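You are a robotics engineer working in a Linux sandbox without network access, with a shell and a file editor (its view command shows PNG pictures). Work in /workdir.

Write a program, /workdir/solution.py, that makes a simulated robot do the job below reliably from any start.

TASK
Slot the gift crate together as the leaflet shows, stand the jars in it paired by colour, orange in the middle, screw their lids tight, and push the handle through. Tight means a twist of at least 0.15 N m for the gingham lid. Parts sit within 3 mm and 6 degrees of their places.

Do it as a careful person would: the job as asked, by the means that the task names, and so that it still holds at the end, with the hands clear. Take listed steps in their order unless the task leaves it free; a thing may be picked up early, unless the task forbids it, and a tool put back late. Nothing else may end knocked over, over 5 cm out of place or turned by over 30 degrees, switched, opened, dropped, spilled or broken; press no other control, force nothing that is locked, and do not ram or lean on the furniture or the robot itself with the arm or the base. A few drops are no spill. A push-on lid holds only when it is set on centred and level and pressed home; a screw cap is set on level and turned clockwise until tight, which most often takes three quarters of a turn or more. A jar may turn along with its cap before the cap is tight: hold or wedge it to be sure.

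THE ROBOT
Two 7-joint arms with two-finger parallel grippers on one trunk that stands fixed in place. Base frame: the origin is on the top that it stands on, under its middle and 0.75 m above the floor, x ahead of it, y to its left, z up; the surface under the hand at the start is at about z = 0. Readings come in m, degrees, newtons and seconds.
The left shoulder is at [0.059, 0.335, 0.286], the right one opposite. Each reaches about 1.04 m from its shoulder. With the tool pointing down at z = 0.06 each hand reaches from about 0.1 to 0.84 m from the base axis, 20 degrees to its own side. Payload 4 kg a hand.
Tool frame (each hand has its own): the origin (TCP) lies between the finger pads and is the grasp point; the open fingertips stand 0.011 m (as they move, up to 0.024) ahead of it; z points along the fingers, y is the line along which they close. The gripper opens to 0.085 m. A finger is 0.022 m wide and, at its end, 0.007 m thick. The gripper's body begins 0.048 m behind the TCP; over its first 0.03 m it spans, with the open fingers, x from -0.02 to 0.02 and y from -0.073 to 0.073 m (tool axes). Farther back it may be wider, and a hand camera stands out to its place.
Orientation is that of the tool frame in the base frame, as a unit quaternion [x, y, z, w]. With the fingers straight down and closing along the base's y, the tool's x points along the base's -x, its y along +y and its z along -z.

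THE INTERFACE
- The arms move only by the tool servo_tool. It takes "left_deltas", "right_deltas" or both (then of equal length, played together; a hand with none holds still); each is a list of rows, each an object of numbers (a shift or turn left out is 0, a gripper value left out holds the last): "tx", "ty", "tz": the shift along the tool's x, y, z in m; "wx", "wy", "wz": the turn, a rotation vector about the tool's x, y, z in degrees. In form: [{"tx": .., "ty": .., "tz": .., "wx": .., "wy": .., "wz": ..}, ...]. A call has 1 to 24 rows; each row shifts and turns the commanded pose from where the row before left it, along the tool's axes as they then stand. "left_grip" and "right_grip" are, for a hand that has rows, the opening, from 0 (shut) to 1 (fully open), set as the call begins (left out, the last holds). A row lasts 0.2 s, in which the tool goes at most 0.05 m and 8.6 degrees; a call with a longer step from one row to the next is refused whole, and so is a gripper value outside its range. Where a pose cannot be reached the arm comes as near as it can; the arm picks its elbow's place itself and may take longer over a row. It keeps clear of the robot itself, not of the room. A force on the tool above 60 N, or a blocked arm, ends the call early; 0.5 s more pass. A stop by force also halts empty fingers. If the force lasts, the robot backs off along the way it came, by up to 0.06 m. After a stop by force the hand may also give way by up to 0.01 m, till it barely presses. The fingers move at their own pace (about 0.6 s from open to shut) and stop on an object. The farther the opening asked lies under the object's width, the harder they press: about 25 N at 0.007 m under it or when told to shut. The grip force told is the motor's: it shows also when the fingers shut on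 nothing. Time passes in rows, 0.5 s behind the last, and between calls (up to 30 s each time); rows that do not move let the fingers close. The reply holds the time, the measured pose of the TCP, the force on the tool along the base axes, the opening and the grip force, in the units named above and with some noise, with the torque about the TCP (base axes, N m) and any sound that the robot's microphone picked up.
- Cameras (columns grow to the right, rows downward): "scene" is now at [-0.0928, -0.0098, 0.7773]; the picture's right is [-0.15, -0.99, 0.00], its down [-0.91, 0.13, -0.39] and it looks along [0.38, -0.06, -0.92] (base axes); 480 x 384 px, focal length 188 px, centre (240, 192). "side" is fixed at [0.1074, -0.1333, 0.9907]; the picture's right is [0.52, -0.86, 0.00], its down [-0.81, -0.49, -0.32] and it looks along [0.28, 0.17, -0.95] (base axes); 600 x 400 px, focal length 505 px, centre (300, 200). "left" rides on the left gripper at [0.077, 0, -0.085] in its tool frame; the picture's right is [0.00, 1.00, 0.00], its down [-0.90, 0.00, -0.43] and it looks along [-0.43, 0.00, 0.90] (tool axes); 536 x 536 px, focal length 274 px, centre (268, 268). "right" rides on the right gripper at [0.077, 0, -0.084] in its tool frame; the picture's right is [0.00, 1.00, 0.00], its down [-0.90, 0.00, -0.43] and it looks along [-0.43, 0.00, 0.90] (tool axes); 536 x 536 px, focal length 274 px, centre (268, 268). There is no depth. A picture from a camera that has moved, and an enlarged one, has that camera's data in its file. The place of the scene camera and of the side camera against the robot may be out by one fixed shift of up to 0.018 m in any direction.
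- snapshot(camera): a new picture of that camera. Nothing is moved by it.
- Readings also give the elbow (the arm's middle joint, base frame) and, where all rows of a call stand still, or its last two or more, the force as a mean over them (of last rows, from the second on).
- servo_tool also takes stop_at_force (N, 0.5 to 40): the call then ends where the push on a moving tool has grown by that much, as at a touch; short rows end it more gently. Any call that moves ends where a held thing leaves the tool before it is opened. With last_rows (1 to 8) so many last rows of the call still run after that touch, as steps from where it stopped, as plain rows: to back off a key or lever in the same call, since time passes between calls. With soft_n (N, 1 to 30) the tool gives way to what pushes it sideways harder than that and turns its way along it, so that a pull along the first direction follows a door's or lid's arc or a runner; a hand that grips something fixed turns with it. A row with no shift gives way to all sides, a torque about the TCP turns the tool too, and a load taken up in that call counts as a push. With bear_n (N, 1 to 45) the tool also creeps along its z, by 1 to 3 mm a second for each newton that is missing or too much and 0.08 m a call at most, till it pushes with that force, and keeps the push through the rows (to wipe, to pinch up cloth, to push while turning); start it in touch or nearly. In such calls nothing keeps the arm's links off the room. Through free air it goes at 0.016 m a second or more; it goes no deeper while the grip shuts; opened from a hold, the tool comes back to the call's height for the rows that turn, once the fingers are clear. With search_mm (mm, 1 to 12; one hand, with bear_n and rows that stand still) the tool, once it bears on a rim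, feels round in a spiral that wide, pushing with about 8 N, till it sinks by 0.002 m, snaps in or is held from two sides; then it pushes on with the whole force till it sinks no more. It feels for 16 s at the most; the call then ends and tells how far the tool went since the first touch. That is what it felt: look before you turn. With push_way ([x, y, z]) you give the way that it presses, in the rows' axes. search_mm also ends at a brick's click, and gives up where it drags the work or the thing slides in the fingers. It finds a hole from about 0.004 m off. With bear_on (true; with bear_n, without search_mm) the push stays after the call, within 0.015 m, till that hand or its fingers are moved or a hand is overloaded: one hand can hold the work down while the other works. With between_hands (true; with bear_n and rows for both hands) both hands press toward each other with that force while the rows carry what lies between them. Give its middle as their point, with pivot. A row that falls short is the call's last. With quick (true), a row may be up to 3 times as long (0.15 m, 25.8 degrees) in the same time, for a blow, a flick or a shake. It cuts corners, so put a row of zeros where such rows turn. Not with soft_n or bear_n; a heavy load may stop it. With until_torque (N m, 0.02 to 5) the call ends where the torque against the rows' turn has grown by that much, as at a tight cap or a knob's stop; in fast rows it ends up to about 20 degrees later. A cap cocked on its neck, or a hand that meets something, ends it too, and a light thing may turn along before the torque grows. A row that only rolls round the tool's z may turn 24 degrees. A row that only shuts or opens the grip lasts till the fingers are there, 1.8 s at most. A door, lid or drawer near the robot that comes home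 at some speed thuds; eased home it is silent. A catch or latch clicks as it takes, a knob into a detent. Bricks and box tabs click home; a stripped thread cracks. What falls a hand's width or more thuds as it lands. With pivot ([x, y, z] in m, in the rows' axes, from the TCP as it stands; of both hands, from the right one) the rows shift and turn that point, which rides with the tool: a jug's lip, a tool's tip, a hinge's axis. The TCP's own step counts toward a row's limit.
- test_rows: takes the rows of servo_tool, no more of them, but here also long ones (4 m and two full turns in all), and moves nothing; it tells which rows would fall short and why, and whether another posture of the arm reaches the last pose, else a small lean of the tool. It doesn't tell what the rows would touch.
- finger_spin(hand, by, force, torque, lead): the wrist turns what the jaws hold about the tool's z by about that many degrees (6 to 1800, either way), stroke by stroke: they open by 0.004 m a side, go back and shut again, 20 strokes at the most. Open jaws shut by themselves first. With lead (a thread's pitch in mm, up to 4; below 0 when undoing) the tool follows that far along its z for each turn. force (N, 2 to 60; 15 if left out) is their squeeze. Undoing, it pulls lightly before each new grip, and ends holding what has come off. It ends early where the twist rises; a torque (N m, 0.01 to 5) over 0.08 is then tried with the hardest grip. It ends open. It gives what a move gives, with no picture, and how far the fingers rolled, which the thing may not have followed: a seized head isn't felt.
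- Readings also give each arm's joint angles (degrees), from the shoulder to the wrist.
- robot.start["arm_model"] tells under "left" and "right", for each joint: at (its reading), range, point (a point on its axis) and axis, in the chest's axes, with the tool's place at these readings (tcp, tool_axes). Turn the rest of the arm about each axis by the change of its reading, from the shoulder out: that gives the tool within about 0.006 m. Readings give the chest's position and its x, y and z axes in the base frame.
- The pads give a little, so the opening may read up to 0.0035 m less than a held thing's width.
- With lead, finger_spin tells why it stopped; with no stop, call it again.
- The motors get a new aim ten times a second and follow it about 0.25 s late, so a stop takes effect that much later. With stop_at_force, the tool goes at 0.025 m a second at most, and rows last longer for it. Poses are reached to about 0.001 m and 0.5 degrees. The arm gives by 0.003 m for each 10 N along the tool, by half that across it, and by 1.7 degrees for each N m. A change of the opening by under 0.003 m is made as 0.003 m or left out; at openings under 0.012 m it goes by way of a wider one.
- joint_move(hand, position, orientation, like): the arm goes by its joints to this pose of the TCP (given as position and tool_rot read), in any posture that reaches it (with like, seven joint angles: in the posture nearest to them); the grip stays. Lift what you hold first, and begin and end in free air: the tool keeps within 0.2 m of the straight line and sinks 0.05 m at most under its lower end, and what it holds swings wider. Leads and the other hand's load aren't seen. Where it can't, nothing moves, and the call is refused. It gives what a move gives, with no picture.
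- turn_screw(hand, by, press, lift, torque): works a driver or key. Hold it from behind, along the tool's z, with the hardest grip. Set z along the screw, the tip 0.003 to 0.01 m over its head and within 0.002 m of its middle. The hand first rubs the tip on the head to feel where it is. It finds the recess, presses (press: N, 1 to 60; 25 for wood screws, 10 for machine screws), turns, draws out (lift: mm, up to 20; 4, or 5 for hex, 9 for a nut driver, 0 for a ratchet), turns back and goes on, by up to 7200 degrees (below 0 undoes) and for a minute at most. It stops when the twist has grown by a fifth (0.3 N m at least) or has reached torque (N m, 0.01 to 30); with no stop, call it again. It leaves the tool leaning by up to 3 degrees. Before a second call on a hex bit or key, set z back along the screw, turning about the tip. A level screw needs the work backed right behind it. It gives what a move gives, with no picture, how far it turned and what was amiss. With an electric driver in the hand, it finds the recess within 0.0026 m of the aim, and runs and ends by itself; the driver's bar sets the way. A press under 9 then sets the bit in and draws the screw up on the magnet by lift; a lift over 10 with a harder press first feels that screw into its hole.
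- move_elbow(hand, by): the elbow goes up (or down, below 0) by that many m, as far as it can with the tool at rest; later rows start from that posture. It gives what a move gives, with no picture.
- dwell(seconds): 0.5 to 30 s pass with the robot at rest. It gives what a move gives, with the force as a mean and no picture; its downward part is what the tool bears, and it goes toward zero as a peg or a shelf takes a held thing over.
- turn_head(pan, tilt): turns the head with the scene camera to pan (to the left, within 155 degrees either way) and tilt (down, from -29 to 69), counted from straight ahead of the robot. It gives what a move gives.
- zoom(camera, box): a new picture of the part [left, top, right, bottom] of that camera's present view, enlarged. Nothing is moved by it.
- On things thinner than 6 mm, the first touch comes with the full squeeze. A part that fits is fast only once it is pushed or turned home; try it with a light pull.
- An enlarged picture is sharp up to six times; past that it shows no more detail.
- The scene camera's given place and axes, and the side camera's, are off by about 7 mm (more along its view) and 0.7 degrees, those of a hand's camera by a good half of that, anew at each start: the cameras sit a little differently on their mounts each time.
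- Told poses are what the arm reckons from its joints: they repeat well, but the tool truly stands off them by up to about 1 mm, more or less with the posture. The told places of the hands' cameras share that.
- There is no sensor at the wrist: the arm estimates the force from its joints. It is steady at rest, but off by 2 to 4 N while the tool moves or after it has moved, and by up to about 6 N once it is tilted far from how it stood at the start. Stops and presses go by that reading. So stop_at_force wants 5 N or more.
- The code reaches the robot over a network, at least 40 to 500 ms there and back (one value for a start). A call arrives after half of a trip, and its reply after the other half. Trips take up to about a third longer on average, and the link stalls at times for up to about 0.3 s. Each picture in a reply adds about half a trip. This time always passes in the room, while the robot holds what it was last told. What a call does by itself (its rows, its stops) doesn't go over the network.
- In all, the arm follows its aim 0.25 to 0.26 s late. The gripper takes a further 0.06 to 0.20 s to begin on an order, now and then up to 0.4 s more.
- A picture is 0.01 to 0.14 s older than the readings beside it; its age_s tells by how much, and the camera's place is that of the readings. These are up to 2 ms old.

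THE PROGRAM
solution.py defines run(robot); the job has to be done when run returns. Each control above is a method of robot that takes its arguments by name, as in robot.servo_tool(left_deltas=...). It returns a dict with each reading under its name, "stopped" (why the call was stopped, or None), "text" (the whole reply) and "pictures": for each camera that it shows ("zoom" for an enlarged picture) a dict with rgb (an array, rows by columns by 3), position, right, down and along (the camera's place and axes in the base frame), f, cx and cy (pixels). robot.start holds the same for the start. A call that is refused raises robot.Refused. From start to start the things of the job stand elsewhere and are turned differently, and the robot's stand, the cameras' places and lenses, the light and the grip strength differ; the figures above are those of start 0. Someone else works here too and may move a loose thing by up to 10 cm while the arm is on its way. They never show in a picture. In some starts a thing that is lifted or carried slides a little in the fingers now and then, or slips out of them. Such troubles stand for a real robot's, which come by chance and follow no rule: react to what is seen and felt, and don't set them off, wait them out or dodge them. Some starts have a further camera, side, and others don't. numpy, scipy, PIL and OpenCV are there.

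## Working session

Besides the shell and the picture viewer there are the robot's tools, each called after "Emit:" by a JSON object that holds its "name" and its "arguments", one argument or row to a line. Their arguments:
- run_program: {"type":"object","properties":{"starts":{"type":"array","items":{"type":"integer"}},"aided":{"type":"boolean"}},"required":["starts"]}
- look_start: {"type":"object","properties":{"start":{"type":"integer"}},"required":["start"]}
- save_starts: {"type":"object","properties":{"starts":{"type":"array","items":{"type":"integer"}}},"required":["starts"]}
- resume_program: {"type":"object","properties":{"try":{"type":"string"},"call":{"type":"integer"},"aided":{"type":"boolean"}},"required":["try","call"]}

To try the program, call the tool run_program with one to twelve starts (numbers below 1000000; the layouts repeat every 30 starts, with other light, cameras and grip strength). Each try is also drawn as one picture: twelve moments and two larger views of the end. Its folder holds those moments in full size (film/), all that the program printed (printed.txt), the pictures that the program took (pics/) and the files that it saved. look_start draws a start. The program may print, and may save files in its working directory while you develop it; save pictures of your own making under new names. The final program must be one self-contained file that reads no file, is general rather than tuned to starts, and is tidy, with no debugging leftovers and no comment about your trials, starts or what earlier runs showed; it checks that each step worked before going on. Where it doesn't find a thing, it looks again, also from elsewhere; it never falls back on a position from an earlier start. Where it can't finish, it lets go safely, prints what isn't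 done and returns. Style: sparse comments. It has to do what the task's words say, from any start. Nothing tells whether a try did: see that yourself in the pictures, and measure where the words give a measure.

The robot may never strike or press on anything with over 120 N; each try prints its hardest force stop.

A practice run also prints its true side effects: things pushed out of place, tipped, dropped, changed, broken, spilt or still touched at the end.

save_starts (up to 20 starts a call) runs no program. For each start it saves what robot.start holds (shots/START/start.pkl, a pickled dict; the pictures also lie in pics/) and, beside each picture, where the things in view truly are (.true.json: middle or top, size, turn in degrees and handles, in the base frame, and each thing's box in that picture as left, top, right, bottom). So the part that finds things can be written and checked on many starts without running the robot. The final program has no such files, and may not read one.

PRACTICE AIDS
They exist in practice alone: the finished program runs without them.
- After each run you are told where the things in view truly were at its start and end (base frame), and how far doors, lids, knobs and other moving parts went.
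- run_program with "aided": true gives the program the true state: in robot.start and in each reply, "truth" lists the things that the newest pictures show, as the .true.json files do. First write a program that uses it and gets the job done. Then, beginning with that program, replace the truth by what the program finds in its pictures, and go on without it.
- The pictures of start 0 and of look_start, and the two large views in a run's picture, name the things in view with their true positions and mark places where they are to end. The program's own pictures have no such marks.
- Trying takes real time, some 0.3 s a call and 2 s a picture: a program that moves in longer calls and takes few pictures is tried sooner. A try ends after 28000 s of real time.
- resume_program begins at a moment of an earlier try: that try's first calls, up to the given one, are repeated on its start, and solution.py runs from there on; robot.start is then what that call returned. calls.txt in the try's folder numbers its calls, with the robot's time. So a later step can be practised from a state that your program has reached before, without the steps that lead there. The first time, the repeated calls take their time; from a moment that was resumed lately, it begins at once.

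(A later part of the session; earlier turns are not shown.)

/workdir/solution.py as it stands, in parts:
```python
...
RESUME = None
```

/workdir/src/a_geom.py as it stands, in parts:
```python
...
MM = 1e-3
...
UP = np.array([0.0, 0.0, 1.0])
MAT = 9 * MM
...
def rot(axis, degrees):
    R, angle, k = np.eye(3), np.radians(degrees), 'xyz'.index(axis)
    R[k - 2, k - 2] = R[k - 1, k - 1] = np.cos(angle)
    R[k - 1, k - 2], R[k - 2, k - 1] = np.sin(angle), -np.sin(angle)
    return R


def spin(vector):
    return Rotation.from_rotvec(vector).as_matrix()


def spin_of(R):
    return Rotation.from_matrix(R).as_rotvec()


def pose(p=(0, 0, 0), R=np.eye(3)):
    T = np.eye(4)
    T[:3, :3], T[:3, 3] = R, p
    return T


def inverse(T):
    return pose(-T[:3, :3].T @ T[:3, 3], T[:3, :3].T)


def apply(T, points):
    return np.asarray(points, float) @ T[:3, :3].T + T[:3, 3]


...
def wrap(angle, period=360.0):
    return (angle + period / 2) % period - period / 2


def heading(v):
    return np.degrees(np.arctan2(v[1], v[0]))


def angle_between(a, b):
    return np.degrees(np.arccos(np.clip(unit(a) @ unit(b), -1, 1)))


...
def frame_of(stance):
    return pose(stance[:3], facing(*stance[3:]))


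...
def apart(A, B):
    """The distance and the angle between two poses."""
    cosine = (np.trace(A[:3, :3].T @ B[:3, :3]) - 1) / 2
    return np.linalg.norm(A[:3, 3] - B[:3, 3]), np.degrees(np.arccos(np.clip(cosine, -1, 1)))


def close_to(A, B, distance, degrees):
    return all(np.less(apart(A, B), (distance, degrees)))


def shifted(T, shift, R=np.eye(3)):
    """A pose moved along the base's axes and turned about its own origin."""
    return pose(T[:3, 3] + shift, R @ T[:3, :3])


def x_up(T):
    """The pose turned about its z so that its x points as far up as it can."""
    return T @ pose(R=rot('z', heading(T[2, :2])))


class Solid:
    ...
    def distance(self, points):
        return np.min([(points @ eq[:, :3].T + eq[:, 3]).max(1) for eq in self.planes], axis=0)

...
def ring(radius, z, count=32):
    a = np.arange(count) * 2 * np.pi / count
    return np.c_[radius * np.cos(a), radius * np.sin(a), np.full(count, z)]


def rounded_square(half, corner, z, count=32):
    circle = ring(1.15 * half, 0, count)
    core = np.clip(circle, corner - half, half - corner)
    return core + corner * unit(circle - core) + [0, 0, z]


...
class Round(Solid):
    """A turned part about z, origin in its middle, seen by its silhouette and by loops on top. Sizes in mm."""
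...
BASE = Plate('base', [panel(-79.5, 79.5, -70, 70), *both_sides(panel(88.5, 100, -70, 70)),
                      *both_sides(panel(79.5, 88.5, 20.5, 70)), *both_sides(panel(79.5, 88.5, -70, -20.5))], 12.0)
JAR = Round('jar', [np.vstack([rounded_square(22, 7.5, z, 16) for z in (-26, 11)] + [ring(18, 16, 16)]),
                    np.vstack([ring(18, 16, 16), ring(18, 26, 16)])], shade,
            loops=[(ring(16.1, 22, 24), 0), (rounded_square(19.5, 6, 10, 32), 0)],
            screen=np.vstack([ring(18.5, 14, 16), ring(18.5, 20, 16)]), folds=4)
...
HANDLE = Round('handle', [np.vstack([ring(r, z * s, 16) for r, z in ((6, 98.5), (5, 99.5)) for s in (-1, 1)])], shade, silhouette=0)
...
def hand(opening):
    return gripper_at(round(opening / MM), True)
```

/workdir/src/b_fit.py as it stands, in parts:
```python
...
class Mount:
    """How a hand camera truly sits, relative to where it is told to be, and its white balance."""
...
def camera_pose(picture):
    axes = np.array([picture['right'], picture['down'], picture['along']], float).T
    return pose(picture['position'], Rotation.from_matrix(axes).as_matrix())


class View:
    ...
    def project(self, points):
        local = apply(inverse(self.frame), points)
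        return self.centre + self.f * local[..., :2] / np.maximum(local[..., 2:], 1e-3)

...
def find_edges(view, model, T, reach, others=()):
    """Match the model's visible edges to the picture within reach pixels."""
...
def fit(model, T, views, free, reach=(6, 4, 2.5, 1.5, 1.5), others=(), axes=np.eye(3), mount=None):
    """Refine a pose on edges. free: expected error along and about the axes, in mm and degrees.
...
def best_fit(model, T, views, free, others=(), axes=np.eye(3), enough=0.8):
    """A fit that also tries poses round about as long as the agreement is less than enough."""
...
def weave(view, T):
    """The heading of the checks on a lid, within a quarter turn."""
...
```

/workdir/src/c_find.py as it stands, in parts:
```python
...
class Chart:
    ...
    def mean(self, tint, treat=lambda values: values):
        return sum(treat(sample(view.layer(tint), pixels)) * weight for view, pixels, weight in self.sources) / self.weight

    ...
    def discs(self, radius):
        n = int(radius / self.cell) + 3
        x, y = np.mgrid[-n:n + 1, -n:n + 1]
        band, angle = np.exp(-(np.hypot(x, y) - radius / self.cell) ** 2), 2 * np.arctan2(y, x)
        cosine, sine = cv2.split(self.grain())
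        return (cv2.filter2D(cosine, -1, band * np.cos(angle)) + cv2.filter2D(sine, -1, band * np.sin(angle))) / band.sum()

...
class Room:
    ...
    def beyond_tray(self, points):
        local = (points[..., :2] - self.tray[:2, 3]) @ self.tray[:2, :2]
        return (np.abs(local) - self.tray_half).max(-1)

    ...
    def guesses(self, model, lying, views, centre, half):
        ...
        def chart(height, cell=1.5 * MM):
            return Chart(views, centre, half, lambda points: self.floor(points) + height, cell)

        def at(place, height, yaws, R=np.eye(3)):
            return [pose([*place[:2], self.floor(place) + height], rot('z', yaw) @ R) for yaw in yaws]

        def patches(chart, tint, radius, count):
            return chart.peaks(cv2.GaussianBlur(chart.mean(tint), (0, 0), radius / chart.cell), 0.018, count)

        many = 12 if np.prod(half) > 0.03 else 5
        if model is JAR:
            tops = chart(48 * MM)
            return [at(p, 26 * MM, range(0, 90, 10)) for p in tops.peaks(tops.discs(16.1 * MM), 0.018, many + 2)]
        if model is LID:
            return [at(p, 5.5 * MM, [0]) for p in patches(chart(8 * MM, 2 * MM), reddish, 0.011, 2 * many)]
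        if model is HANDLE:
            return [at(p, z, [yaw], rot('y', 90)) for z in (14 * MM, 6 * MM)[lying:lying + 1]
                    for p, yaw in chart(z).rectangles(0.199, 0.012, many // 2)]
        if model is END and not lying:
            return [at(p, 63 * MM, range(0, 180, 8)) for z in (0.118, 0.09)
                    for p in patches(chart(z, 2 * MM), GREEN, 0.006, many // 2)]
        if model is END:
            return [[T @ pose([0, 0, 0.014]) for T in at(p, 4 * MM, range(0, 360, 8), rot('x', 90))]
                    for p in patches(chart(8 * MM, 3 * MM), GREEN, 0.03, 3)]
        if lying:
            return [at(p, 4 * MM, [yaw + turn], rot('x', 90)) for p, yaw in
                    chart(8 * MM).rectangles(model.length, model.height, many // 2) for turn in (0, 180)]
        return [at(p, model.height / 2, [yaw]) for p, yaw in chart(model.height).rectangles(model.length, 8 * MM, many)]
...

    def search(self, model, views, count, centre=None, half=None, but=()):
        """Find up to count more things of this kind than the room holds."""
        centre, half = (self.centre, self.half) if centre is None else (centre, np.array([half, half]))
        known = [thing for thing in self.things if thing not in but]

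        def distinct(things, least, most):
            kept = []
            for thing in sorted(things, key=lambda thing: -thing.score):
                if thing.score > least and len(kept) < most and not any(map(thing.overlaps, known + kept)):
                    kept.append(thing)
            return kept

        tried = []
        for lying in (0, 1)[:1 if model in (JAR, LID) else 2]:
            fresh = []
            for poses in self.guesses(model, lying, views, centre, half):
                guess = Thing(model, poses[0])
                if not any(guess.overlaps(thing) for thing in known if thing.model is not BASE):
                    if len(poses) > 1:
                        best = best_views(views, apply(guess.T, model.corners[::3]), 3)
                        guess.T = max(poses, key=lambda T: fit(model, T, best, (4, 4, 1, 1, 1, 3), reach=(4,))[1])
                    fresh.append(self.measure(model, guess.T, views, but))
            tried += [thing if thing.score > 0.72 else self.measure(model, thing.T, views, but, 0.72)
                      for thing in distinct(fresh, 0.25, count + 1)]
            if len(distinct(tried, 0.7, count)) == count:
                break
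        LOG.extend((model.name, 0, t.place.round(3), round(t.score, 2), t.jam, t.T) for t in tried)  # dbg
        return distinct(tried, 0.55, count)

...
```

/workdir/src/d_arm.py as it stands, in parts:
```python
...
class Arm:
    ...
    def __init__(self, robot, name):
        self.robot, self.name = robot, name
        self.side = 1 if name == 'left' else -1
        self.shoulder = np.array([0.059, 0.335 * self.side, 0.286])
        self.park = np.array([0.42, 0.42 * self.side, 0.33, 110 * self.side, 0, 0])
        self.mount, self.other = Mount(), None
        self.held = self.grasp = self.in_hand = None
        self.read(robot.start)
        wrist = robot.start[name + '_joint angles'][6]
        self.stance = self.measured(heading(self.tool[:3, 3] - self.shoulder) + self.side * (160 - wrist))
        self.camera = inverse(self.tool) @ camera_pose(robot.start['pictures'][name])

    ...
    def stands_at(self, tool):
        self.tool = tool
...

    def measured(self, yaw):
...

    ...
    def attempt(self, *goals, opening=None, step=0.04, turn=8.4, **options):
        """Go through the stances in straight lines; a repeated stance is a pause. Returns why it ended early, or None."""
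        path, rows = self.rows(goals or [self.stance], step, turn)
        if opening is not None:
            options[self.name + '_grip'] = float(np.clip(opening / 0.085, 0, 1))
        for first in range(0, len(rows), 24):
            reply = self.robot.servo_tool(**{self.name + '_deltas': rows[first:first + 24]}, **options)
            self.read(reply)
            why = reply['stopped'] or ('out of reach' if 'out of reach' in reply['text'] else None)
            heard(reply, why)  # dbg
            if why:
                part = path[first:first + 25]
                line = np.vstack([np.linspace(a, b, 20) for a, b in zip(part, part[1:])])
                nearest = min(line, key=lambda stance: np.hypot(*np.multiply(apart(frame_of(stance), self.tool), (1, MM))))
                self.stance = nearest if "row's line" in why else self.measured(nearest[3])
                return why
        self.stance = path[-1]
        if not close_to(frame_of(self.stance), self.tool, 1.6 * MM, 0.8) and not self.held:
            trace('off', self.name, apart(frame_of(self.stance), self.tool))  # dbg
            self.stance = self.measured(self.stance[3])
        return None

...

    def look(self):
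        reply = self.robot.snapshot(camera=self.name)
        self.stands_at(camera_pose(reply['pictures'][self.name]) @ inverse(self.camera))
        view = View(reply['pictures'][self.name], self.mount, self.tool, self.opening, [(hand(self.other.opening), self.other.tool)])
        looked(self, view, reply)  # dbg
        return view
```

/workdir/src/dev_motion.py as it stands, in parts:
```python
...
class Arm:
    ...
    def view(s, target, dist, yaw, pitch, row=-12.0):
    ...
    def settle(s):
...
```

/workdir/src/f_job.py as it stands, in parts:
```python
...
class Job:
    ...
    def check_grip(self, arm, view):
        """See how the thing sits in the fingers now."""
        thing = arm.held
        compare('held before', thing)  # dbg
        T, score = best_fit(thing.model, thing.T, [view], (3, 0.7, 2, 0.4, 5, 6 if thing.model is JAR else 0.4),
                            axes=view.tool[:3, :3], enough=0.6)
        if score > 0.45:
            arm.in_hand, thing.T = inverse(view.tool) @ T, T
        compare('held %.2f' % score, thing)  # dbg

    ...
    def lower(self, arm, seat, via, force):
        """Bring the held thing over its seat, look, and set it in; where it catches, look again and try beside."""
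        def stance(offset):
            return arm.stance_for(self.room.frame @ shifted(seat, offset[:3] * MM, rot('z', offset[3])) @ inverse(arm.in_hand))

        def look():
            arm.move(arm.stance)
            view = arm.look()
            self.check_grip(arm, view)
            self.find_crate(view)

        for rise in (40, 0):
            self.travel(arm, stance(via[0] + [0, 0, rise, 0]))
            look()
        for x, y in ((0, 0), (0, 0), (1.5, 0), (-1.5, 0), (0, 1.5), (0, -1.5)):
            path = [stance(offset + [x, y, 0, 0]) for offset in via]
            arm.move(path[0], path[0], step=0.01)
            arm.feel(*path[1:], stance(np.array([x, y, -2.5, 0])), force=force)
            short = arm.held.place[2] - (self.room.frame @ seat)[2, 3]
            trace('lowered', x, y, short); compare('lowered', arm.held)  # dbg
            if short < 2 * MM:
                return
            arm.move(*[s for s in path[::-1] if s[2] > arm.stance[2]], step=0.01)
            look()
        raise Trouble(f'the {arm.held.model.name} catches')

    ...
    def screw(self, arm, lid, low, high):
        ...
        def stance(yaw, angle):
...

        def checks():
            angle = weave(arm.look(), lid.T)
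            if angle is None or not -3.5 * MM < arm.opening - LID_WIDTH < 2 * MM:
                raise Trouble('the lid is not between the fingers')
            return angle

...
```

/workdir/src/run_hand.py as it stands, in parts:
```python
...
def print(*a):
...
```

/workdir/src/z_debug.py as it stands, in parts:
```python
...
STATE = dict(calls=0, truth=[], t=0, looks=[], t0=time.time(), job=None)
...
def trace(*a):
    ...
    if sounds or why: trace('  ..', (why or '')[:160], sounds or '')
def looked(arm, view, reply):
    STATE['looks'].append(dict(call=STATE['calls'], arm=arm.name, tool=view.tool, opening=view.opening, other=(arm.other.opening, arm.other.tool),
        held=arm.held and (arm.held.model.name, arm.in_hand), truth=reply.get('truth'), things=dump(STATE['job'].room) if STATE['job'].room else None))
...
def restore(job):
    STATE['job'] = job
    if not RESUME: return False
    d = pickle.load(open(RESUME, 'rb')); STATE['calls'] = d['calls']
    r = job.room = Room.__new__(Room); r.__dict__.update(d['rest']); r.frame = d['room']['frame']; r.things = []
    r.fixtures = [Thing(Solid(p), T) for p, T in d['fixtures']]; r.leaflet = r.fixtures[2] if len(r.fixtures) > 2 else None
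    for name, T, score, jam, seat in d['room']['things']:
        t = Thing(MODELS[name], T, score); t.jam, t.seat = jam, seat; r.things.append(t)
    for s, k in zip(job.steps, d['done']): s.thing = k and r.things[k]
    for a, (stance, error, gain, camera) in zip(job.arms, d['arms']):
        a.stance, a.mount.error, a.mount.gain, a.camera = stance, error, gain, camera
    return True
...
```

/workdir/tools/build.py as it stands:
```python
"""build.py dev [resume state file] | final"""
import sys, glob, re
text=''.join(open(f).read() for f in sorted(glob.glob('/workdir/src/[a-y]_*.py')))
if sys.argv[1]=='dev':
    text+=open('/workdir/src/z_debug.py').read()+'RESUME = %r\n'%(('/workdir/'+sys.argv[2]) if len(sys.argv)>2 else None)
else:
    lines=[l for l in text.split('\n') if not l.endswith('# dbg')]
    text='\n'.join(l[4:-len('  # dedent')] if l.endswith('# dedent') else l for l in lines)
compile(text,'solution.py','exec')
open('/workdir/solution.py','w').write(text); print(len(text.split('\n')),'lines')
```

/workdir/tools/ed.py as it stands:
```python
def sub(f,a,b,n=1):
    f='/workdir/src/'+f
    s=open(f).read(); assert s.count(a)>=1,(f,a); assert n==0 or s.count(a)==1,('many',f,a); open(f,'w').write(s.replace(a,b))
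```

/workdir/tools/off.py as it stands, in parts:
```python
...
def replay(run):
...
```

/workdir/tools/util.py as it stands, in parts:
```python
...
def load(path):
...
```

```bash
cd /workdir; cat > tools/t2.py <<'E'
from off import *
V=replay('runs/016_start4')
# straighten the jar: warp onto the plane z=top (26) and show with circles
ims=[]
sel=[(227,(0.533,-0.238)),(227,(0.437,-0.17)),(383,(0.437,-0.25)),(386,(0.437,-0.17)),(386,(0.437,-0.25)),(400,(0.437,-0.33))]
for call,p in sel:
    v=[v for v in V if v.call==call][0]
    t=min([t for t in v.info['truth'] if 'jar' in t['name']],key=lambda t:np.linalg.norm(np.array(t['centre'][:2])-p))
    T=pose(np.array(t['centre'])+[0.0006,0,0],rot('z',t['yaw']))
    c=v.project(T[:3,3]).astype(int); k=5; r=48
    im=cv2.resize(v.rgb[c[1]-r:c[1]+r,c[0]-r:c[0]+r].astype(np.uint8),None,fx=k,fy=k,interpolation=cv2.INTER_CUBIC)
    for pts,col in ((ring(.018,.026,12),(0,255,255)),(rounded_square(.022,.0075,-.026,16),(0,255,0)),(rounded_square(.022,.0075,.011,16),(255,255,255))):
        for p in v.project(apply(T,pts)): cv2.circle(im,tuple(((p-c+r+0.5)*k).astype(int)),2,col,-1)
    ims.append(im)
im=np.vstack([np.hstack(ims[:3]),np.hstack(ims[3:])])
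cv2.imwrite('v/m.png',im[...,::-1])
E
python3 tools/t2.py
```

```text
(no output)
```

View /workdir/v/m.png

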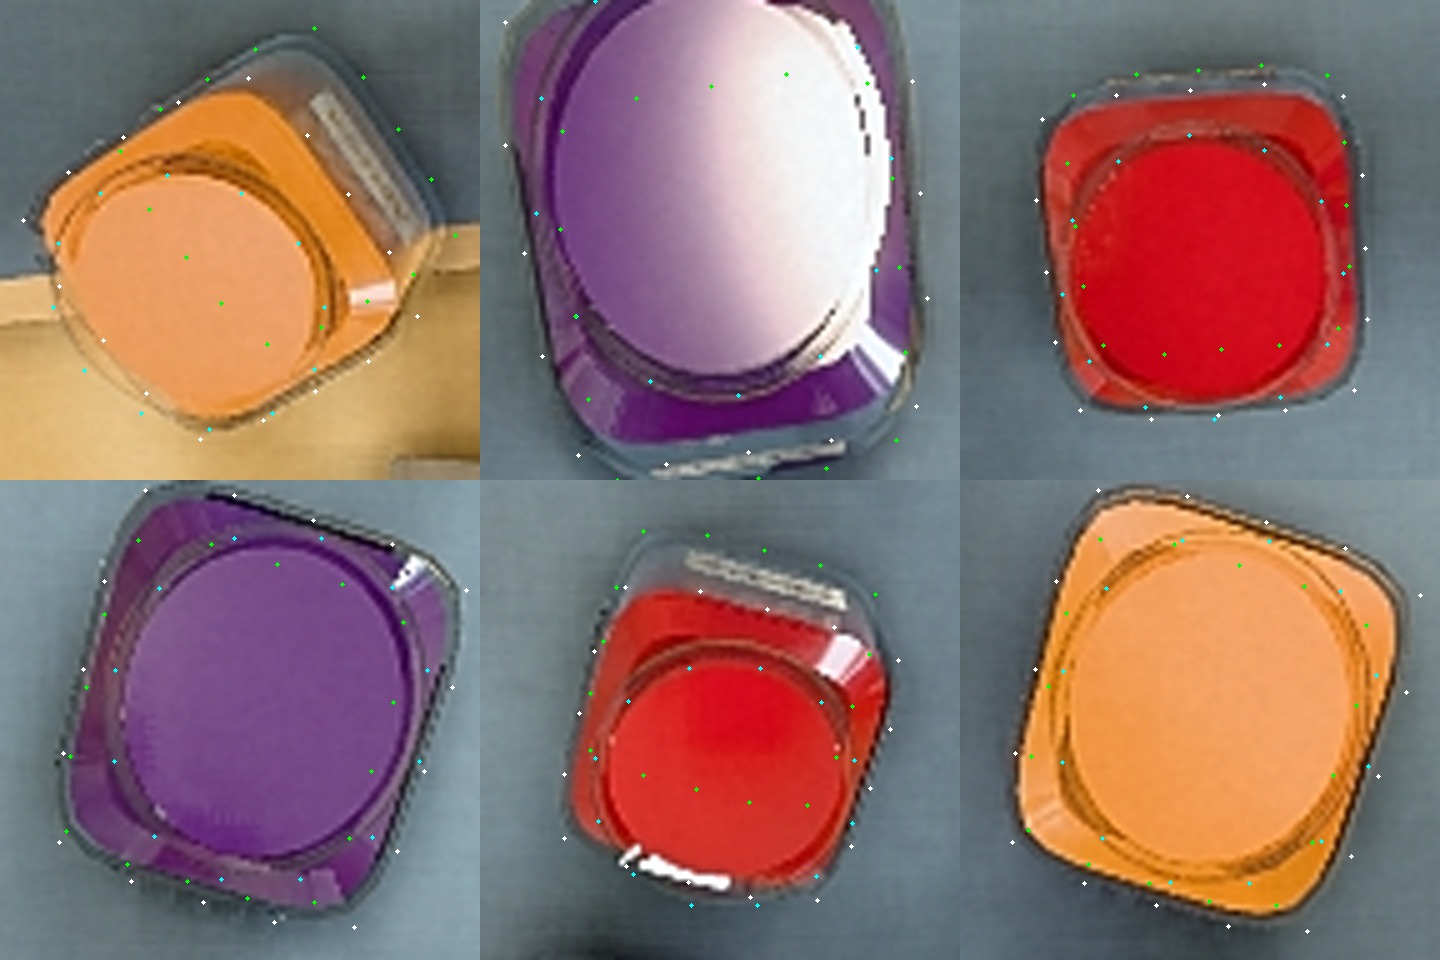

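```bash
cd /workdir; cat > tools/t2.py <<'E'
from off import *
V=replay('runs/016_start4')
data=[]
for v in V:
    if v.info['arm']!='right': continue
    for t in v.info['truth'] or []:
        if 'jar' in t['name'] and t['tilt']==0 and t['centre'][2]<0.04:
            d=np.linalg.norm(v.eye-t['centre']); c=v.project(np.array(t['centre'])).astype(int)
            if d<0.3 and (c>60).all() and (c<476).all(): data.append((v,pose(np.array(t['centre'])+[0.0006,0,0],rot('z',t['yaw']))))
print(len(data))
def score(loop,screen):
    m=Round('j',[JAR.pieces[0]*1000],shade,loops=[(loop,0)],screen=screen)
    out=[]
    for v,T in data:
        e=find_edges(v,m,T,1.5)
        if e: out.append(np.mean(e['weight']*np.exp(-0.5*(e['shift']/0.6)**2)))
    return np.mean(out)
zs=np.arange(16,27,1)
print('disc   ',zs)
for r in np.arange(15,19.6,0.5): print(r,np.array([score(ring(r,z,24),None) for z in zs]).round(2))
zs=np.arange(4,17,1.5)
scr=np.vstack([ring(18.5, 14, 16), ring(18.5, 20, 16)])
print('shoulder',zs)
for h in np.arange(18.5,22.6,0.5): print(h,np.array([score(rounded_square(h,7,z,32),scr) for z in zs]).round(2))
E
python3 tools/t2.py
```

```text
35
disc    [16 17 18 19 20 21 22 23 24 25 26]
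15.0 [0.2  0.18 0.2  0.25 0.25 0.22 0.26 0.33 0.28 0.23 0.2 ]
15.5 [0.26 0.24 0.23 0.26 0.33 0.38 0.41 0.36 0.31 0.3  0.3 ]
16.0 [0.3  0.29 0.3  0.31 0.37 0.49 0.49 0.37 0.33 0.35 0.39]
16.5 [0.33 0.33 0.35 0.39 0.45 0.54 0.52 0.4  0.37 0.4  0.43]
17.0 [0.37 0.38 0.38 0.43 0.5  0.48 0.47 0.45 0.43 0.43 0.45]
17.5 [0.39 0.44 0.46 0.48 0.44 0.39 0.4  0.44 0.45 0.43 0.42]
18.0 [0.39 0.44 0.49 0.48 0.44 0.38 0.39 0.42 0.47 0.44 0.4 ]
18.5 [0.39 0.42 0.47 0.45 0.43 0.43 0.4  0.42 0.44 0.43 0.38]
19.0 [0.38 0.41 0.42 0.41 0.4  0.42 0.44 0.43 0.42 0.39 0.33]
19.5 [0.34 0.35 0.36 0.37 0.38 0.41 0.45 0.43 0.35 0.33 0.32]
shoulder [ 4.   5.5  7.   8.5 10.  11.5 13.  14.5 16. ]
18.5 [0.29 0.3  0.3  0.2  0.18 0.22 0.21 0.23 0.23]
19.0 [0.28 0.29 0.34 0.26 0.21 0.22 0.24 0.22 0.25]
19.5 [0.27 0.29 0.34 0.39 0.33 0.28 0.26 0.26 0.29]
20.0 [0.3  0.32 0.35 0.47 0.46 0.37 0.34 0.35 0.31]
20.5 [0.36 0.37 0.4  0.47 0.53 0.47 0.41 0.39 0.29]
21.0 [0.39 0.36 0.39 0.39 0.45 0.46 0.41 0.36 0.27]
21.5 [0.39 0.35 0.33 0.33 0.32 0.4  0.38 0.3  0.25]
22.0 [0.42 0.35 0.32 0.28 0.23 0.28 0.29 0.25 0.22]
22.5 [0.44 0.36 0.28 0.24 0.2  0.21 0.22 0.23 0.23]
```

```bash
cd /workdir; cat > tools/t2.py <<'E'
from off import *
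V=replay('runs/016_start4')
data=[];held=[]
for v in V:
    if v.info['arm']!='right': continue
    for t in v.info['truth'] or []:
        if 'jar' in t['name']:
            d=np.linalg.norm(v.eye-t['centre']); c=v.project(np.array(t['centre'])).astype(int)
            T=pose(np.array(t['centre'])+[0.0006,0,0],rot('z',t['yaw']))
            if t['tilt']==0 and t['centre'][2]<0.04 and d<0.25 and (c>60).all() and (c<476).all(): data.append((v,T))
            if t['tilt']<2 and d<0.16: held.append((v,T))
held=held[::2]
print(len(data),len(held))
scr=np.vstack([ring(18.5, 14, 16), ring(18.5, 20, 16)])
rng=np.random.default_rng(0)
def chroma(rgb):
    lab=cv2.cvtColor(cv2.GaussianBlur(rgb,(0,0),0.6)/255,cv2.COLOR_RGB2Lab)
    return lab*np.float32([0.3,1.3,1.3])
def test(name,m):
    for tag,D in (('free',data),('held',held)):
        E=[]
        for v,T in D:
            for k in range(2):
                T0=shifted(T,rng.normal(size=3)*0.0015,rot('z',rng.normal()*3))
                if tag=='free': F,s=best_fit(m,T0,[v],(4.5,4.5,4.5,8,8,8),(),T0[:3,:3],0.72)
                else:
                    T0=shifted(T,v.tool[:3,:3]@(rng.normal(size=3)*[.0015,.0003,.001]),rot('z',rng.normal()*3))
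                    F,s=best_fit(m,T0,[v],(3,.7,2,.4,5,6),axes=v.tool[:3,:3],enough=0.6)
                d=F[:3,3]-T[:3,3]
                E.append([*(v.tool[:3,:3].T@d*1000),wrap(heading(F[:3,0])-heading(T[:3,0]),90),angle_between(F[:3,2],UP),s])
        E=np.array(E); print(name,tag,'mean',E.mean(0).round(2),'sd',E.std(0).round(2))
P=[p*1000 for p in JAR.pieces]
test('old',JAR)
base=[(ring(16.4,21.4,24),0),(rounded_square(20.5,7,10,32),0)]
test('new',Round('j',P,shade,loops=base,screen=scr,folds=4))
test('chroma',Round('j',P,chroma,loops=base,screen=scr,folds=4))
m=Round('j',P,shade,loops=base+[(ring(18.1,18.2,24),0)],screen=np.vstack([ring(17,14,16),ring(16,21,16)]),folds=4); test('3',m)
m=Round('j',P,shade,loops=base+[(ring(18.1,18.2,24),0),(ring(18,24.5,24),0)],screen=np.vstack([ring(17,14,16),ring(16,21,16)]),folds=4); test('4',m)
E
python3 tools/t2.py
```

```text
29 15
old free mean [ 1.51  0.13 -2.26 -0.04  3.39  0.77] sd [1.66 1.39 2.71 1.38 2.86 0.15]
old held mean [ 1.91 -0.36 -0.96  0.01  3.12  0.68] sd [1.69 0.43 2.22 2.24 2.1  0.07]
new free mean [ 0.3  -0.11  0.66 -0.04  1.92  0.79] sd [0.78 0.91 1.77 1.04 1.45 0.16]
new held mean [ 1.05 -0.39 -0.29  0.14  1.95  0.73] sd [0.69 0.3  1.62 1.49 1.93 0.06]
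chroma free mean [ 0.9  -0.5  -0.39 -0.06  3.33  0.76] sd [1.34 1.44 2.09 0.87 2.74 0.15]
chroma held mean [ 1.54 -0.39  0.38  0.71  2.3   0.69] sd [0.72 0.31 1.1  2.43 1.39 0.04]
3 free mean [ 0.44 -0.13  0.47 -0.05  1.58  0.75] sd [0.93 0.77 1.45 1.06 1.06 0.15]
3 held mean [ 1.21 -0.26 -0.09  1.19  2.35  0.69] sd [0.79 0.29 1.33 2.12 1.68 0.04]
4 free mean [ 0.28 -0.27  0.49 -0.23  2.77  0.72] sd [1.13 1.06 1.44 1.38 2.41 0.14]
4 held mean [ 0.74 -0.21  0.22  1.26  2.08  0.68] sd [1.05 0.36 1.46 2.35 1.74 0.05]
```

```bash
cd /workdir; python3 - <<'E'
import sys; sys.path.insert(0,'tools')
from ed import sub
sub('a_geom.py',"loops=[(ring(16.1, 22, 24), 0), (rounded_square(19.5, 6, 10, 32), 0)]","loops=[(ring(16.4, 21.4, 24), 0), (rounded_square(20.5, 7, 10, 32), 0)]")
sub('c_find.py',"tops = chart(48 * MM)","tops = chart(47.4 * MM)")
sub('c_find.py',"tops.discs(16.1 * MM)","tops.discs(16.4 * MM)")
sub('c_find.py','''        if model is HANDLE:
            thing.T = x_up(thing.T)
''','''        if model is HANDLE:
            thing.T = x_up(thing.T)
        elif isinstance(model, Round):
            self.settle(thing, views, near)
''')
sub('c_find.py','''    def search(self, model''','''    def settle(self, thing, views, near):
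        """Stand a jar or lid level on what is under it, if the pictures agree."""
        on_base = BASE.distance(apply(inverse(self.things[0].T), [[*thing.place[:2], MAT + 6 * MM]]))[0] < 0
        z = MAT * (self.beyond_tray(thing.place) < 0) + BASE.thickness * on_base + thing.model.height / 2
        if abs(thing.place[2] - z) < 0.012 and angle_between(thing.T[:3, 2], UP) < 10:
            eye = np.mean([view.eye for view in views], axis=0)
            place = eye + (thing.place - eye) * (z - eye[2]) / (thing.place[2] - eye[2])
            T, score = fit(thing.model, pose(place, rot('z', heading(thing.T[:3, 0]))), views, (3, 3, 0, 0, 0, 6), (3, 2, 1.5, 1.5), near)
            if score > thing.score - 0.07:
                thing.T, thing.score = T, max(score, thing.score)

    def search(self, model''')
sub('d_arm.py','''        if not close_to(frame_of(self.stance), self.tool, 1.6 * MM, 0.8) and not self.held:
            trace('off', self.name, apart(frame_of(self.stance), self.tool))  # dbg
''','''        drift(self, path, options)  # dbg
        if not close_to(frame_of(self.stance), self.tool, 4.5 * MM, 2) and not self.held:
            trace('off', self.name, apart(frame_of(self.stance), self.tool))  # dbg
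''')
sub('f_job.py','''        if score > 0.45:
            arm.in_hand''','''        if score > 0.45 and not (thing.model is JAR and close_to(T, thing.T, 2.8 * MM, 5)):
            arm.in_hand''')
sub('z_debug.py','''def looked(''','''def drift(arm, path, options):
    with open('drift.txt', 'a') as f: builtins.print(STATE['calls'], arm.name[0], 'H' if arm.held else '-', len(path) - 1, '%.0f' % (1000 * np.linalg.norm(path[0][:3] - path[-1][:3])), list(options), ((arm.measured(arm.stance[3]) - arm.stance) * [1e3, 1e3, 1e3, 1, 1, 1]).round(1), file=f)
def looked(''')
sub('z_debug.py','''    STATE['looks'].append(''','''    drift(arm, [arm.stance], {'look': 1})
    STATE['looks'].append(''')
E
python3 tools/build.py dev runs/016_start4/state7.pkl; python3 -c "
import pickle; print(pickle.load(open('runs/016_start4/state7.pkl','rb'))['calls'])"; sed -n 218,224p runs/016_start4/calls.txt
```

```text
1796 lines
222
218 429.3 s servo_tool
219 430.8 s servo_tool
220 432.4 s servo_tool
221 433.4 s servo_tool
222 433.8 s snapshot
223 434.9 s test_rows
224 440.6 s servo_tool
```

Emit:
{"name": "resume_program", "arguments": {
  "try": "runs/016_start4",
  "call": 222,
  "aided": true
}}

```text
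start 4: the program ran to its end; ended at 940 s after 281 calls; force stops 0; side effects: gc cherry1 is still touched; picture: runs/017_start4/film.png
truly, at the start (base frame, m): crate end middle [0.348, 0.22, 0.072], turned -90.0 degrees; crate side middle [0.515, 0.27, 0.028], turned -90.0 degrees; short divider middle [0.455, 0.07, 0.024], turned -90.0 degrees; crate end middle [0.292, 0.22, 0.072], turned -90.0 degrees; crate side middle [0.463, 0.27, 0.028], turned -90.0 degrees; short divider middle [0.455, -0.07, 0.024], turned -90.0 degrees; long divider middle [0.408, 0.27, 0.024], turned -90.0 degrees; little cherry jam jar middle [0.513, -0.17, 0.035], turned -90.0 degrees; little cherry jam jar middle [0.437, -0.25, 0.035], turned -90.0 degrees; little apricot jam jar middle [0.533, -0.238, 0.035], turned -67.0 degrees; little apricot jam jar middle [0.437, -0.33, 0.035], turned -90.0 degrees; little grape jam jar middle [0.513, -0.33, 0.035], turned -90.0 degrees; little grape jam jar middle [0.437, -0.17, 0.035], turned -90.0 degrees; crate handle middle [0.515, 0.0, 0.023], turned 0.0 degrees; gingham lid middle [0.36, -0.155, 0.015], turned -143.0 degrees; gingham lid middle [0.196, -0.176, 0.006], turned 12.0 degrees
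truly, at the end (base frame, m): crate end middle [0.344, -0.081, 0.073], turned 179.0 degrees; crate side middle [0.291, 0.004, 0.04], turned -92.0 degrees; short divider middle [0.347, 0.03, 0.036], turned -2.0 degrees; crate end middle [0.35, 0.087, 0.073], turned 179.0 degrees; crate side middle [0.403, 0.002, 0.04], turned -92.0 degrees; short divider middle [0.345, -0.026, 0.036], turned 178.0 degrees; long divider middle [0.346, 0.002, 0.036], turned 88.0 degrees; little cherry jam jar middle [0.422, -0.417, 0.292], turned -124.0 degrees; little cherry jam jar middle [0.437, -0.25, 0.035], turned -90.0 degrees; little apricot jam jar middle [0.533, -0.238, 0.035], turned -67.0 degrees; little apricot jam jar middle [0.437, -0.33, 0.035], turned -90.0 degrees; little grape jam jar middle [0.513, -0.33, 0.035], turned -90.0 degrees; little grape jam jar middle [0.437, -0.17, 0.035], turned -90.0 degrees; crate handle middle [0.515, 0.0, 0.023], turned 0.0 degrees; gingham lid middle [0.36, -0.155, 0.015], turned -143.0 degrees; gingham lid middle [0.196, -0.176, 0.006], turned 12.0 degrees
cherry jar: the jar catches
cherry jar: the jar catches
cherry jar: the jar catches
cherry jar: the jar catches
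cherry jar: the jar catches
cherry jar: the jar catches
cherry jar: the jar catches
Stopped: the cherry jar would not go in
Not done: cherry jar, cherry jar, apricot jar, apricot jar, grape jar, grape jar, lid on a cherry jar, lid on a cherry jar, lid on a apricot jar, lid on a apricot jar, lid on a grape jar, lid on a grape jar, handle
```

```bash
cd /workdir; cut -c1-170 runs/017_start4/log.txt | head -30; head -32 runs/017_start4/drift.txt
```

```text
222 0 === step 7 cherry jar real 187
222 0 plan jar 3.601 (right [  0.5139  -0.17     0.0749 -76.5405  -1.4375  -0.1601] 0.05)
227 445 seen jar err [ 0.5 -0.3  3.8] true [ 0.513 -0.17   0.035] yaw 0.7/-90.0 tilt 2.3/0
227 445 plan jar 3.616 (right [  0.512   -0.1707   0.0785 -74.3015  -0.1324   2.2663] 0.05)
230 450 seen jar err [ 0.5 -0.3  3. ] true [ 0.513 -0.17   0.035] yaw 1.1/-90.0 tilt 2.1/0
230 450 plan jar 3.612 (right [  0.5121  -0.1706   0.0778 -73.9453  -0.2451   2.0606] 0.05)
234 458 grip jar 0.0356 0.036
239 465 held before jar err [1.5 0.8 3.7] true [0.369 0.045 0.145] yaw 0.3/-90.0 tilt 0.5/2
239 465 held 0.73 jar err [1.5 0.8 3.7] true [0.369 0.045 0.145] yaw 0.3/-90.0 tilt 0.5/2
239 465 crate 0.8751 [341.2  -0.4   0.6] y0.36
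242 468 held before jar err [0.6 0.4 3.6] true [0.369 0.046 0.106] yaw 0.3/-90.0 tilt 0.4/2
242 468 held 0.72 jar err [0.6 0.4 3.6] true [0.369 0.046 0.106] yaw 0.3/-90.0 tilt 0.4/2
242 468 crate 0.8823 [340.7   0.1   0.6] y0.36
244 474   .. stopped in row 16 (right hand): the force on the tool changed by as much as was asked; the commanded pose now lies on the row's line, as far along as the too
244 474 lowered 0 0 0.003613
244 474 lowered jar err [ 0.3 -0.5  2.9] true [0.368 0.057 0.048] yaw 0.3/-90.0 tilt 0.5/2
247 478 held before jar err [0.8 0.3 3.4] true [0.369 0.047 0.108] yaw 0.3/-90.0 tilt 0.4/2
247 478 held 0.72 jar err [0.8 0.3 3.4] true [0.369 0.047 0.108] yaw 0.3/-90.0 tilt 0.4/2
247 478 crate 0.9025 [341.1   0.2   0.7] y0.42
249 484   .. stopped in row 17 (right hand): the force on the tool changed by as much as was asked; the commanded pose now lies on the row's line, as far along as the too
249 484 lowered 0 0 0.003648
249 484 lowered jar err [0.4 0.5 3. ] true [0.368 0.056 0.048] yaw 0.3/-90.0 tilt 0.5/2
252 487 held before jar err [1.3 0.4 3.5] true [0.368 0.046 0.108] yaw 0.3/-90.0 tilt 0.4/2
252 487 held 0.74 jar err [1.3 0.4 3.5] true [0.368 0.046 0.108] yaw 0.3/-90.0 tilt 0.4/2
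252 487 crate 0.8816 [340.8   0.1   0.9] y0.40
254 493   .. stopped in row 16 (right hand): the force on the tool changed by as much as was asked; the commanded pose now lies on the row's line, as far along as the too
254 493 lowered 1.5 0 0.003478
254 493 lowered jar err [-0.  -0.3  3. ] true [0.37  0.057 0.048] yaw 0.3/-90.0 tilt 0.5/1
257 497 held before jar err [1.  0.6 3.6] true [0.37  0.046 0.108] yaw 0.3/-90.0 tilt 0.4/2
257 497 held 0.75 jar err [1.  0.6 3.6] true [0.37  0.046 0.108] yaw 0.3/-90.0 tilt 0.4/2
225 l - 25 465 [] [-1.  -0.3  0.7  0.4  0.1  0.1]
226 r - 15 333 [] [-0.5 -0.9 -3.2 -0.1  0.6 -0.4]
227 r - 0 0 ['look'] [-0.4 -0.7 -2.9 -0.2  0.5 -0.4]
229 r - 11 45 ['right_grip'] [ 0.1 -0.9 -2.8 -0.2  0.1 -0.5]
230 r - 0 0 ['look'] [ 0.3 -0.1 -2.6 -0.2  0.1 -0.3]
232 r - 3 1 ['right_grip'] [-0.4 -0.1 -3.2 -0.5  0.2 -0.3]
233 r - 13 60 ['stop_at_force'] [-0.6 -1.2 -3.  -0.5  0.3 -0.3]
234 r - 2 0 ['right_grip'] [-1.  -0.4 -2.5 -0.2 -0.  -0.5]
235 r H 3 30 [] [-0.4 -0.9 -1.8 -0.2 -0.  -0.5]
236 r H 1 30 [] [-1.  -0.1 -2.7 -0.2 -0.  -0.5]
237 r H 11 262 [] [ 0.7  0.1 -2.6 -0.   0.1 -0.4]
238 r H 1 0 [] [ 0.9  0.  -2.5 -0.   0.1 -0.4]
239 r H 0 0 ['look'] [ 1.4  0.8 -2.6  0.   0.  -0.3]
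240 r H 4 40 [] [ 0.7  0.5 -1.7 -0.1  0.1 -0.3]
241 r H 1 0 [] [ 0.8  0.4 -1.7 -0.1  0.1 -0.3]
242 r H 0 0 ['look'] [ 0.9  1.1 -1.7 -0.   0.  -0.1]
243 r H 2 1 [] [ 1.   0.9 -2.3 -0.1  0.1 -0.3]
245 r H 8 61 [] [ 1.2  0.8  0.6 -0.1  0.1 -0.3]
246 r H 1 0 [] [ 1.   0.7  0.2 -0.1  0.1 -0.3]
247 r H 0 0 ['look'] [ 1.6  1.4  0.1 -0.   0.  -0.1]
248 r H 2 0 [] [ 0.6  0.5  0.2 -0.1  0.2 -0.3]
250 r H 8 61 [] [ 0.7 -0.6  0.5 -0.1  0.1 -0.2]
251 r H 1 0 [] [ 0.6 -0.4 -0.  -0.1  0.2 -0.3]
252 r H 0 0 ['look'] [ 0.8  0.4  0.1 -0.1  0.1 -0.1]
253 r H 2 1 [] [ 0.4  0.1  0.4 -0.1  0.2 -0.3]
255 r H 8 62 [] [ 1.2 -0.2  0.4 -0.1  0.1 -0.1]
256 r H 1 0 [] [ 0.9 -0.2 -0.3 -0.1  0.2 -0.3]
257 r H 0 0 ['look'] [ 1.2  0.7  0.  -0.1  0.1 -0.1]
258 r H 2 3 [] [ 0.7 -0.3 -0.4 -0.1  0.1 -0.3]
260 r H 8 62 [] [ 1.4  0.3 -0.4 -0.1  0.1 -0.1]
261 r H 1 0 [] [ 1.3  0.5 -0.2 -0.1  0.1 -0.3]
262 r H 0 0 ['look'] [ 1.9  1.1  0.2 -0.1  0.  -0.1]
```

```bash
cd /workdir; python3 - <<'E'
import pickle,numpy as np,sys
sys.path.insert(0,'tools')
from off import *
for s in (0,4,13,14):
    st=pickle.load(open(f'shots/{s}/start.pkl','rb'))
    for n in ('left','right'):
        tool=pose(st[n+'_position'],Rotation.from_quat(st[n+'_tool_rot']).as_matrix())
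        C=inverse(tool)@camera_pose(st['pictures'][n]); print(s,n,(C[:3,3]*1000).round(1),np.degrees(spin_of(C[:3,:3])).round(2),st[n+'_tool_rot'])
E
grep -n "position" runs/017_start4/printed.txt | head -3; ls runs/017_start4 runs/017_start4/pics | head -30; cat runs/017_start4/pics/$(ls runs/017_start4/pics | grep json | sed -n 6p)
```

```text
0 left [ 76.5   0.6 -84.3] [-19.91 -19.93  88.47] [0.0, 1.0, 0.0, 0.0]
0 right [ 76.5   0.5 -84.8] [-19.96 -19.93  88.44] [0.0, 1.0, 0.0, 0.0]
4 left [ 76.5   0.2 -84. ] [-19.96 -20.08  88.35] [0.0, 1.0, 0.0, 0.0]
4 right [ 76.4   0.2 -85. ] [-19.95 -20.09  88.35] [0.001, 1.0, 0.0, 0.001]
13 left [ 76.7   0.  -84.3] [-19.99 -20.04  88.4 ] [0.0, 1.0, 0.0, 0.0]
13 right [ 76.5  -0.2 -84.9] [-19.95 -20.05  88.41] [0.0, 1.0, 0.0, 0.0]
14 left [ 76.4   0.1 -84. ] [-20.03 -19.96  88.34] [0.0, 1.0, 0.0, 0.0]
14 right [ 76.3  -0.  -84.8] [-20.04 -19.93  88.31] [0.0, 1.0, 0.001, 0.0]
runs/017_start4:
calls.txt
drift.txt
film
film.png
log.txt
looks.pkl
pics
printed.txt
solution.py
state7.pkl

runs/017_start4/pics:
259_left.json
259_left.png
264_right.json
264_right.png
267_right.json
267_right.png
277_right.json
277_right.png
280_right.json
280_right.png
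285_right.json
285_right.png
291_right.json
291_right.png
296_right.json
296_right.png
301_right.json
{"position": [0.3501, 0.1211, 0.2327], "right": [0.9644, 0.2644, -0.0041], "down": [0.2395, -0.867, 0.4369], "along": [0.112, -0.4224, -0.8995], "f": 274.2, "cx": 268.0, "cy": 268.0, "age_s": 0.049}
```

```bash
cd /workdir; python3 - <<'E'
import sys; sys.path.insert(0,'tools')
from ed import sub
sub('c_find.py',"if score > thing.score - 0.07:","trace('settle', thing.model.name, thing.score, score, thing.place[2] - z)  # dbg\n            if score > thing.score - 0.2:")
sub('d_arm.py','''    def look(self):
        reply = self.robot.snapshot(camera=self.name)
        self.stands_at(camera_pose(reply['pictures'][self.name]) @ inverse(self.camera))
        view = View(reply['pictures'][self.name], self.mount, self.tool, self.opening, [(hand(self.other.opening), self.other.tool)])
''','''    def look(self, free=True):
        """Take a picture. Its camera pose also tells where the tool stands, and in free air where it was sent."""
        reply = self.robot.snapshot(camera=self.name)
        picture = reply['pictures'][self.name]
        if free:
            self.looks += 1
            change = inverse(self.tool @ self.camera) @ camera_pose(picture)
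            self.camera = self.camera @ pose(change[:3, 3] / self.looks, spin(spin_of(change[:3, :3]) / self.looks))
        self.stands_at(camera_pose(picture) @ inverse(self.camera))
        if free:
            self.stance = (self.stance + self.measured(self.stance[3])) / 2
        view = View(picture, self.mount, self.tool, self.opening, [(hand(self.other.opening), self.other.tool)])
''')
sub('d_arm.py',"self.mount, self.other = Mount(), None","self.mount, self.other, self.looks = Mount(), None, 0")
sub('f_job.py',"weave(arm.look(), lid.T)","weave(arm.look(free=False), lid.T)")
sub('f_job.py',"if short < 2 * MM:","if short < 4 * MM:")
sub('z_debug.py',"a.stance, a.mount.error, a.mount.gain, a.camera = stance, error, gain, camera","a.stance, a.mount.error, a.mount.gain, a.camera, a.looks = stance, error, gain, camera, 1 if '016' in RESUME else 15")
E
python3 tools/build.py dev runs/016_start4/state7.pkl
```

```text
1805 lines
```

Emit:
{"name": "resume_program", "arguments": {
  "try": "runs/016_start4",
  "call": 222,
  "aided": true
}}

```text
start 4: the program ran to its end; ended at 1195 s after 496 calls; force stops 0; side effects: gc lid3 is still touched; picture: runs/018_start4/film.png
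truly, at the start (base frame, m): crate end middle [0.348, 0.22, 0.072], turned -90.0 degrees; crate side middle [0.515, 0.27, 0.028], turned -90.0 degrees; short divider middle [0.455, 0.07, 0.024], turned -90.0 degrees; crate end middle [0.292, 0.22, 0.072], turned -90.0 degrees; crate side middle [0.463, 0.27, 0.028], turned -90.0 degrees; short divider middle [0.455, -0.07, 0.024], turned -90.0 degrees; long divider middle [0.408, 0.27, 0.024], turned -90.0 degrees; little cherry jam jar middle [0.513, -0.17, 0.035], turned -90.0 degrees; little cherry jam jar middle [0.437, -0.25, 0.035], turned -90.0 degrees; little apricot jam jar middle [0.533, -0.238, 0.035], turned -67.0 degrees; little apricot jam jar middle [0.437, -0.33, 0.035], turned -90.0 degrees; little grape jam jar middle [0.513, -0.33, 0.035], turned -90.0 degrees; little grape jam jar middle [0.437, -0.17, 0.035], turned -90.0 degrees; crate handle middle [0.515, 0.0, 0.023], turned 0.0 degrees; gingham lid middle [0.36, -0.155, 0.015], turned -143.0 degrees; gingham lid middle [0.196, -0.176, 0.006], turned 12.0 degrees
truly, at the end (base frame, m): crate end middle [0.342, -0.087, 0.073], turned -180.0 degrees; crate side middle [0.285, -0.003, 0.04], turned -89.0 degrees; short divider middle [0.342, 0.026, 0.036], turned 0.0 degrees; crate end middle [0.341, 0.082, 0.073], turned -180.0 degrees; crate side middle [0.398, -0.002, 0.04], turned -90.0 degrees; short divider middle [0.343, -0.031, 0.036], turned -176.0 degrees; long divider middle [0.342, -0.003, 0.036], turned 90.0 degrees; little cherry jam jar middle [0.37, 0.053, 0.047], turned -94.0 degrees; little cherry jam jar middle [0.421, -0.41, 0.287], turned -33.0 degrees; little apricot jam jar middle [0.369, -0.002, 0.047], turned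 -89.0 degrees; little apricot jam jar middle [0.316, -0.005, 0.047], turned -176.0 degrees; little grape jam jar middle [0.37, -0.058, 0.047], turned 1.0 degrees; little grape jam jar middle [0.314, -0.06, 0.047], turned 92.0 degrees; crate handle middle [0.515, -0.001, 0.023], turned 0.0 degrees; gingham lid middle [0.37, 0.053, 0.071], turned -148.0 degrees; gingham lid middle [0.196, -0.176, 0.006], turned 12.0 degrees
lid on a cherry jar: the lid on a cherry jar is not in its place
lid on a cherry jar: the lid catches
lid on a cherry jar: the lid catches
lid on a cherry jar: the lid catches
lid on a cherry jar: the lid catches
lid on a cherry jar: the lid catches
lid on a cherry jar: the lid catches
Stopped: the lid on a cherry jar would not go in
Not done: lid on a cherry jar, lid on a apricot jar, lid on a apricot jar, lid on a grape jar, lid on a grape jar, handle
```

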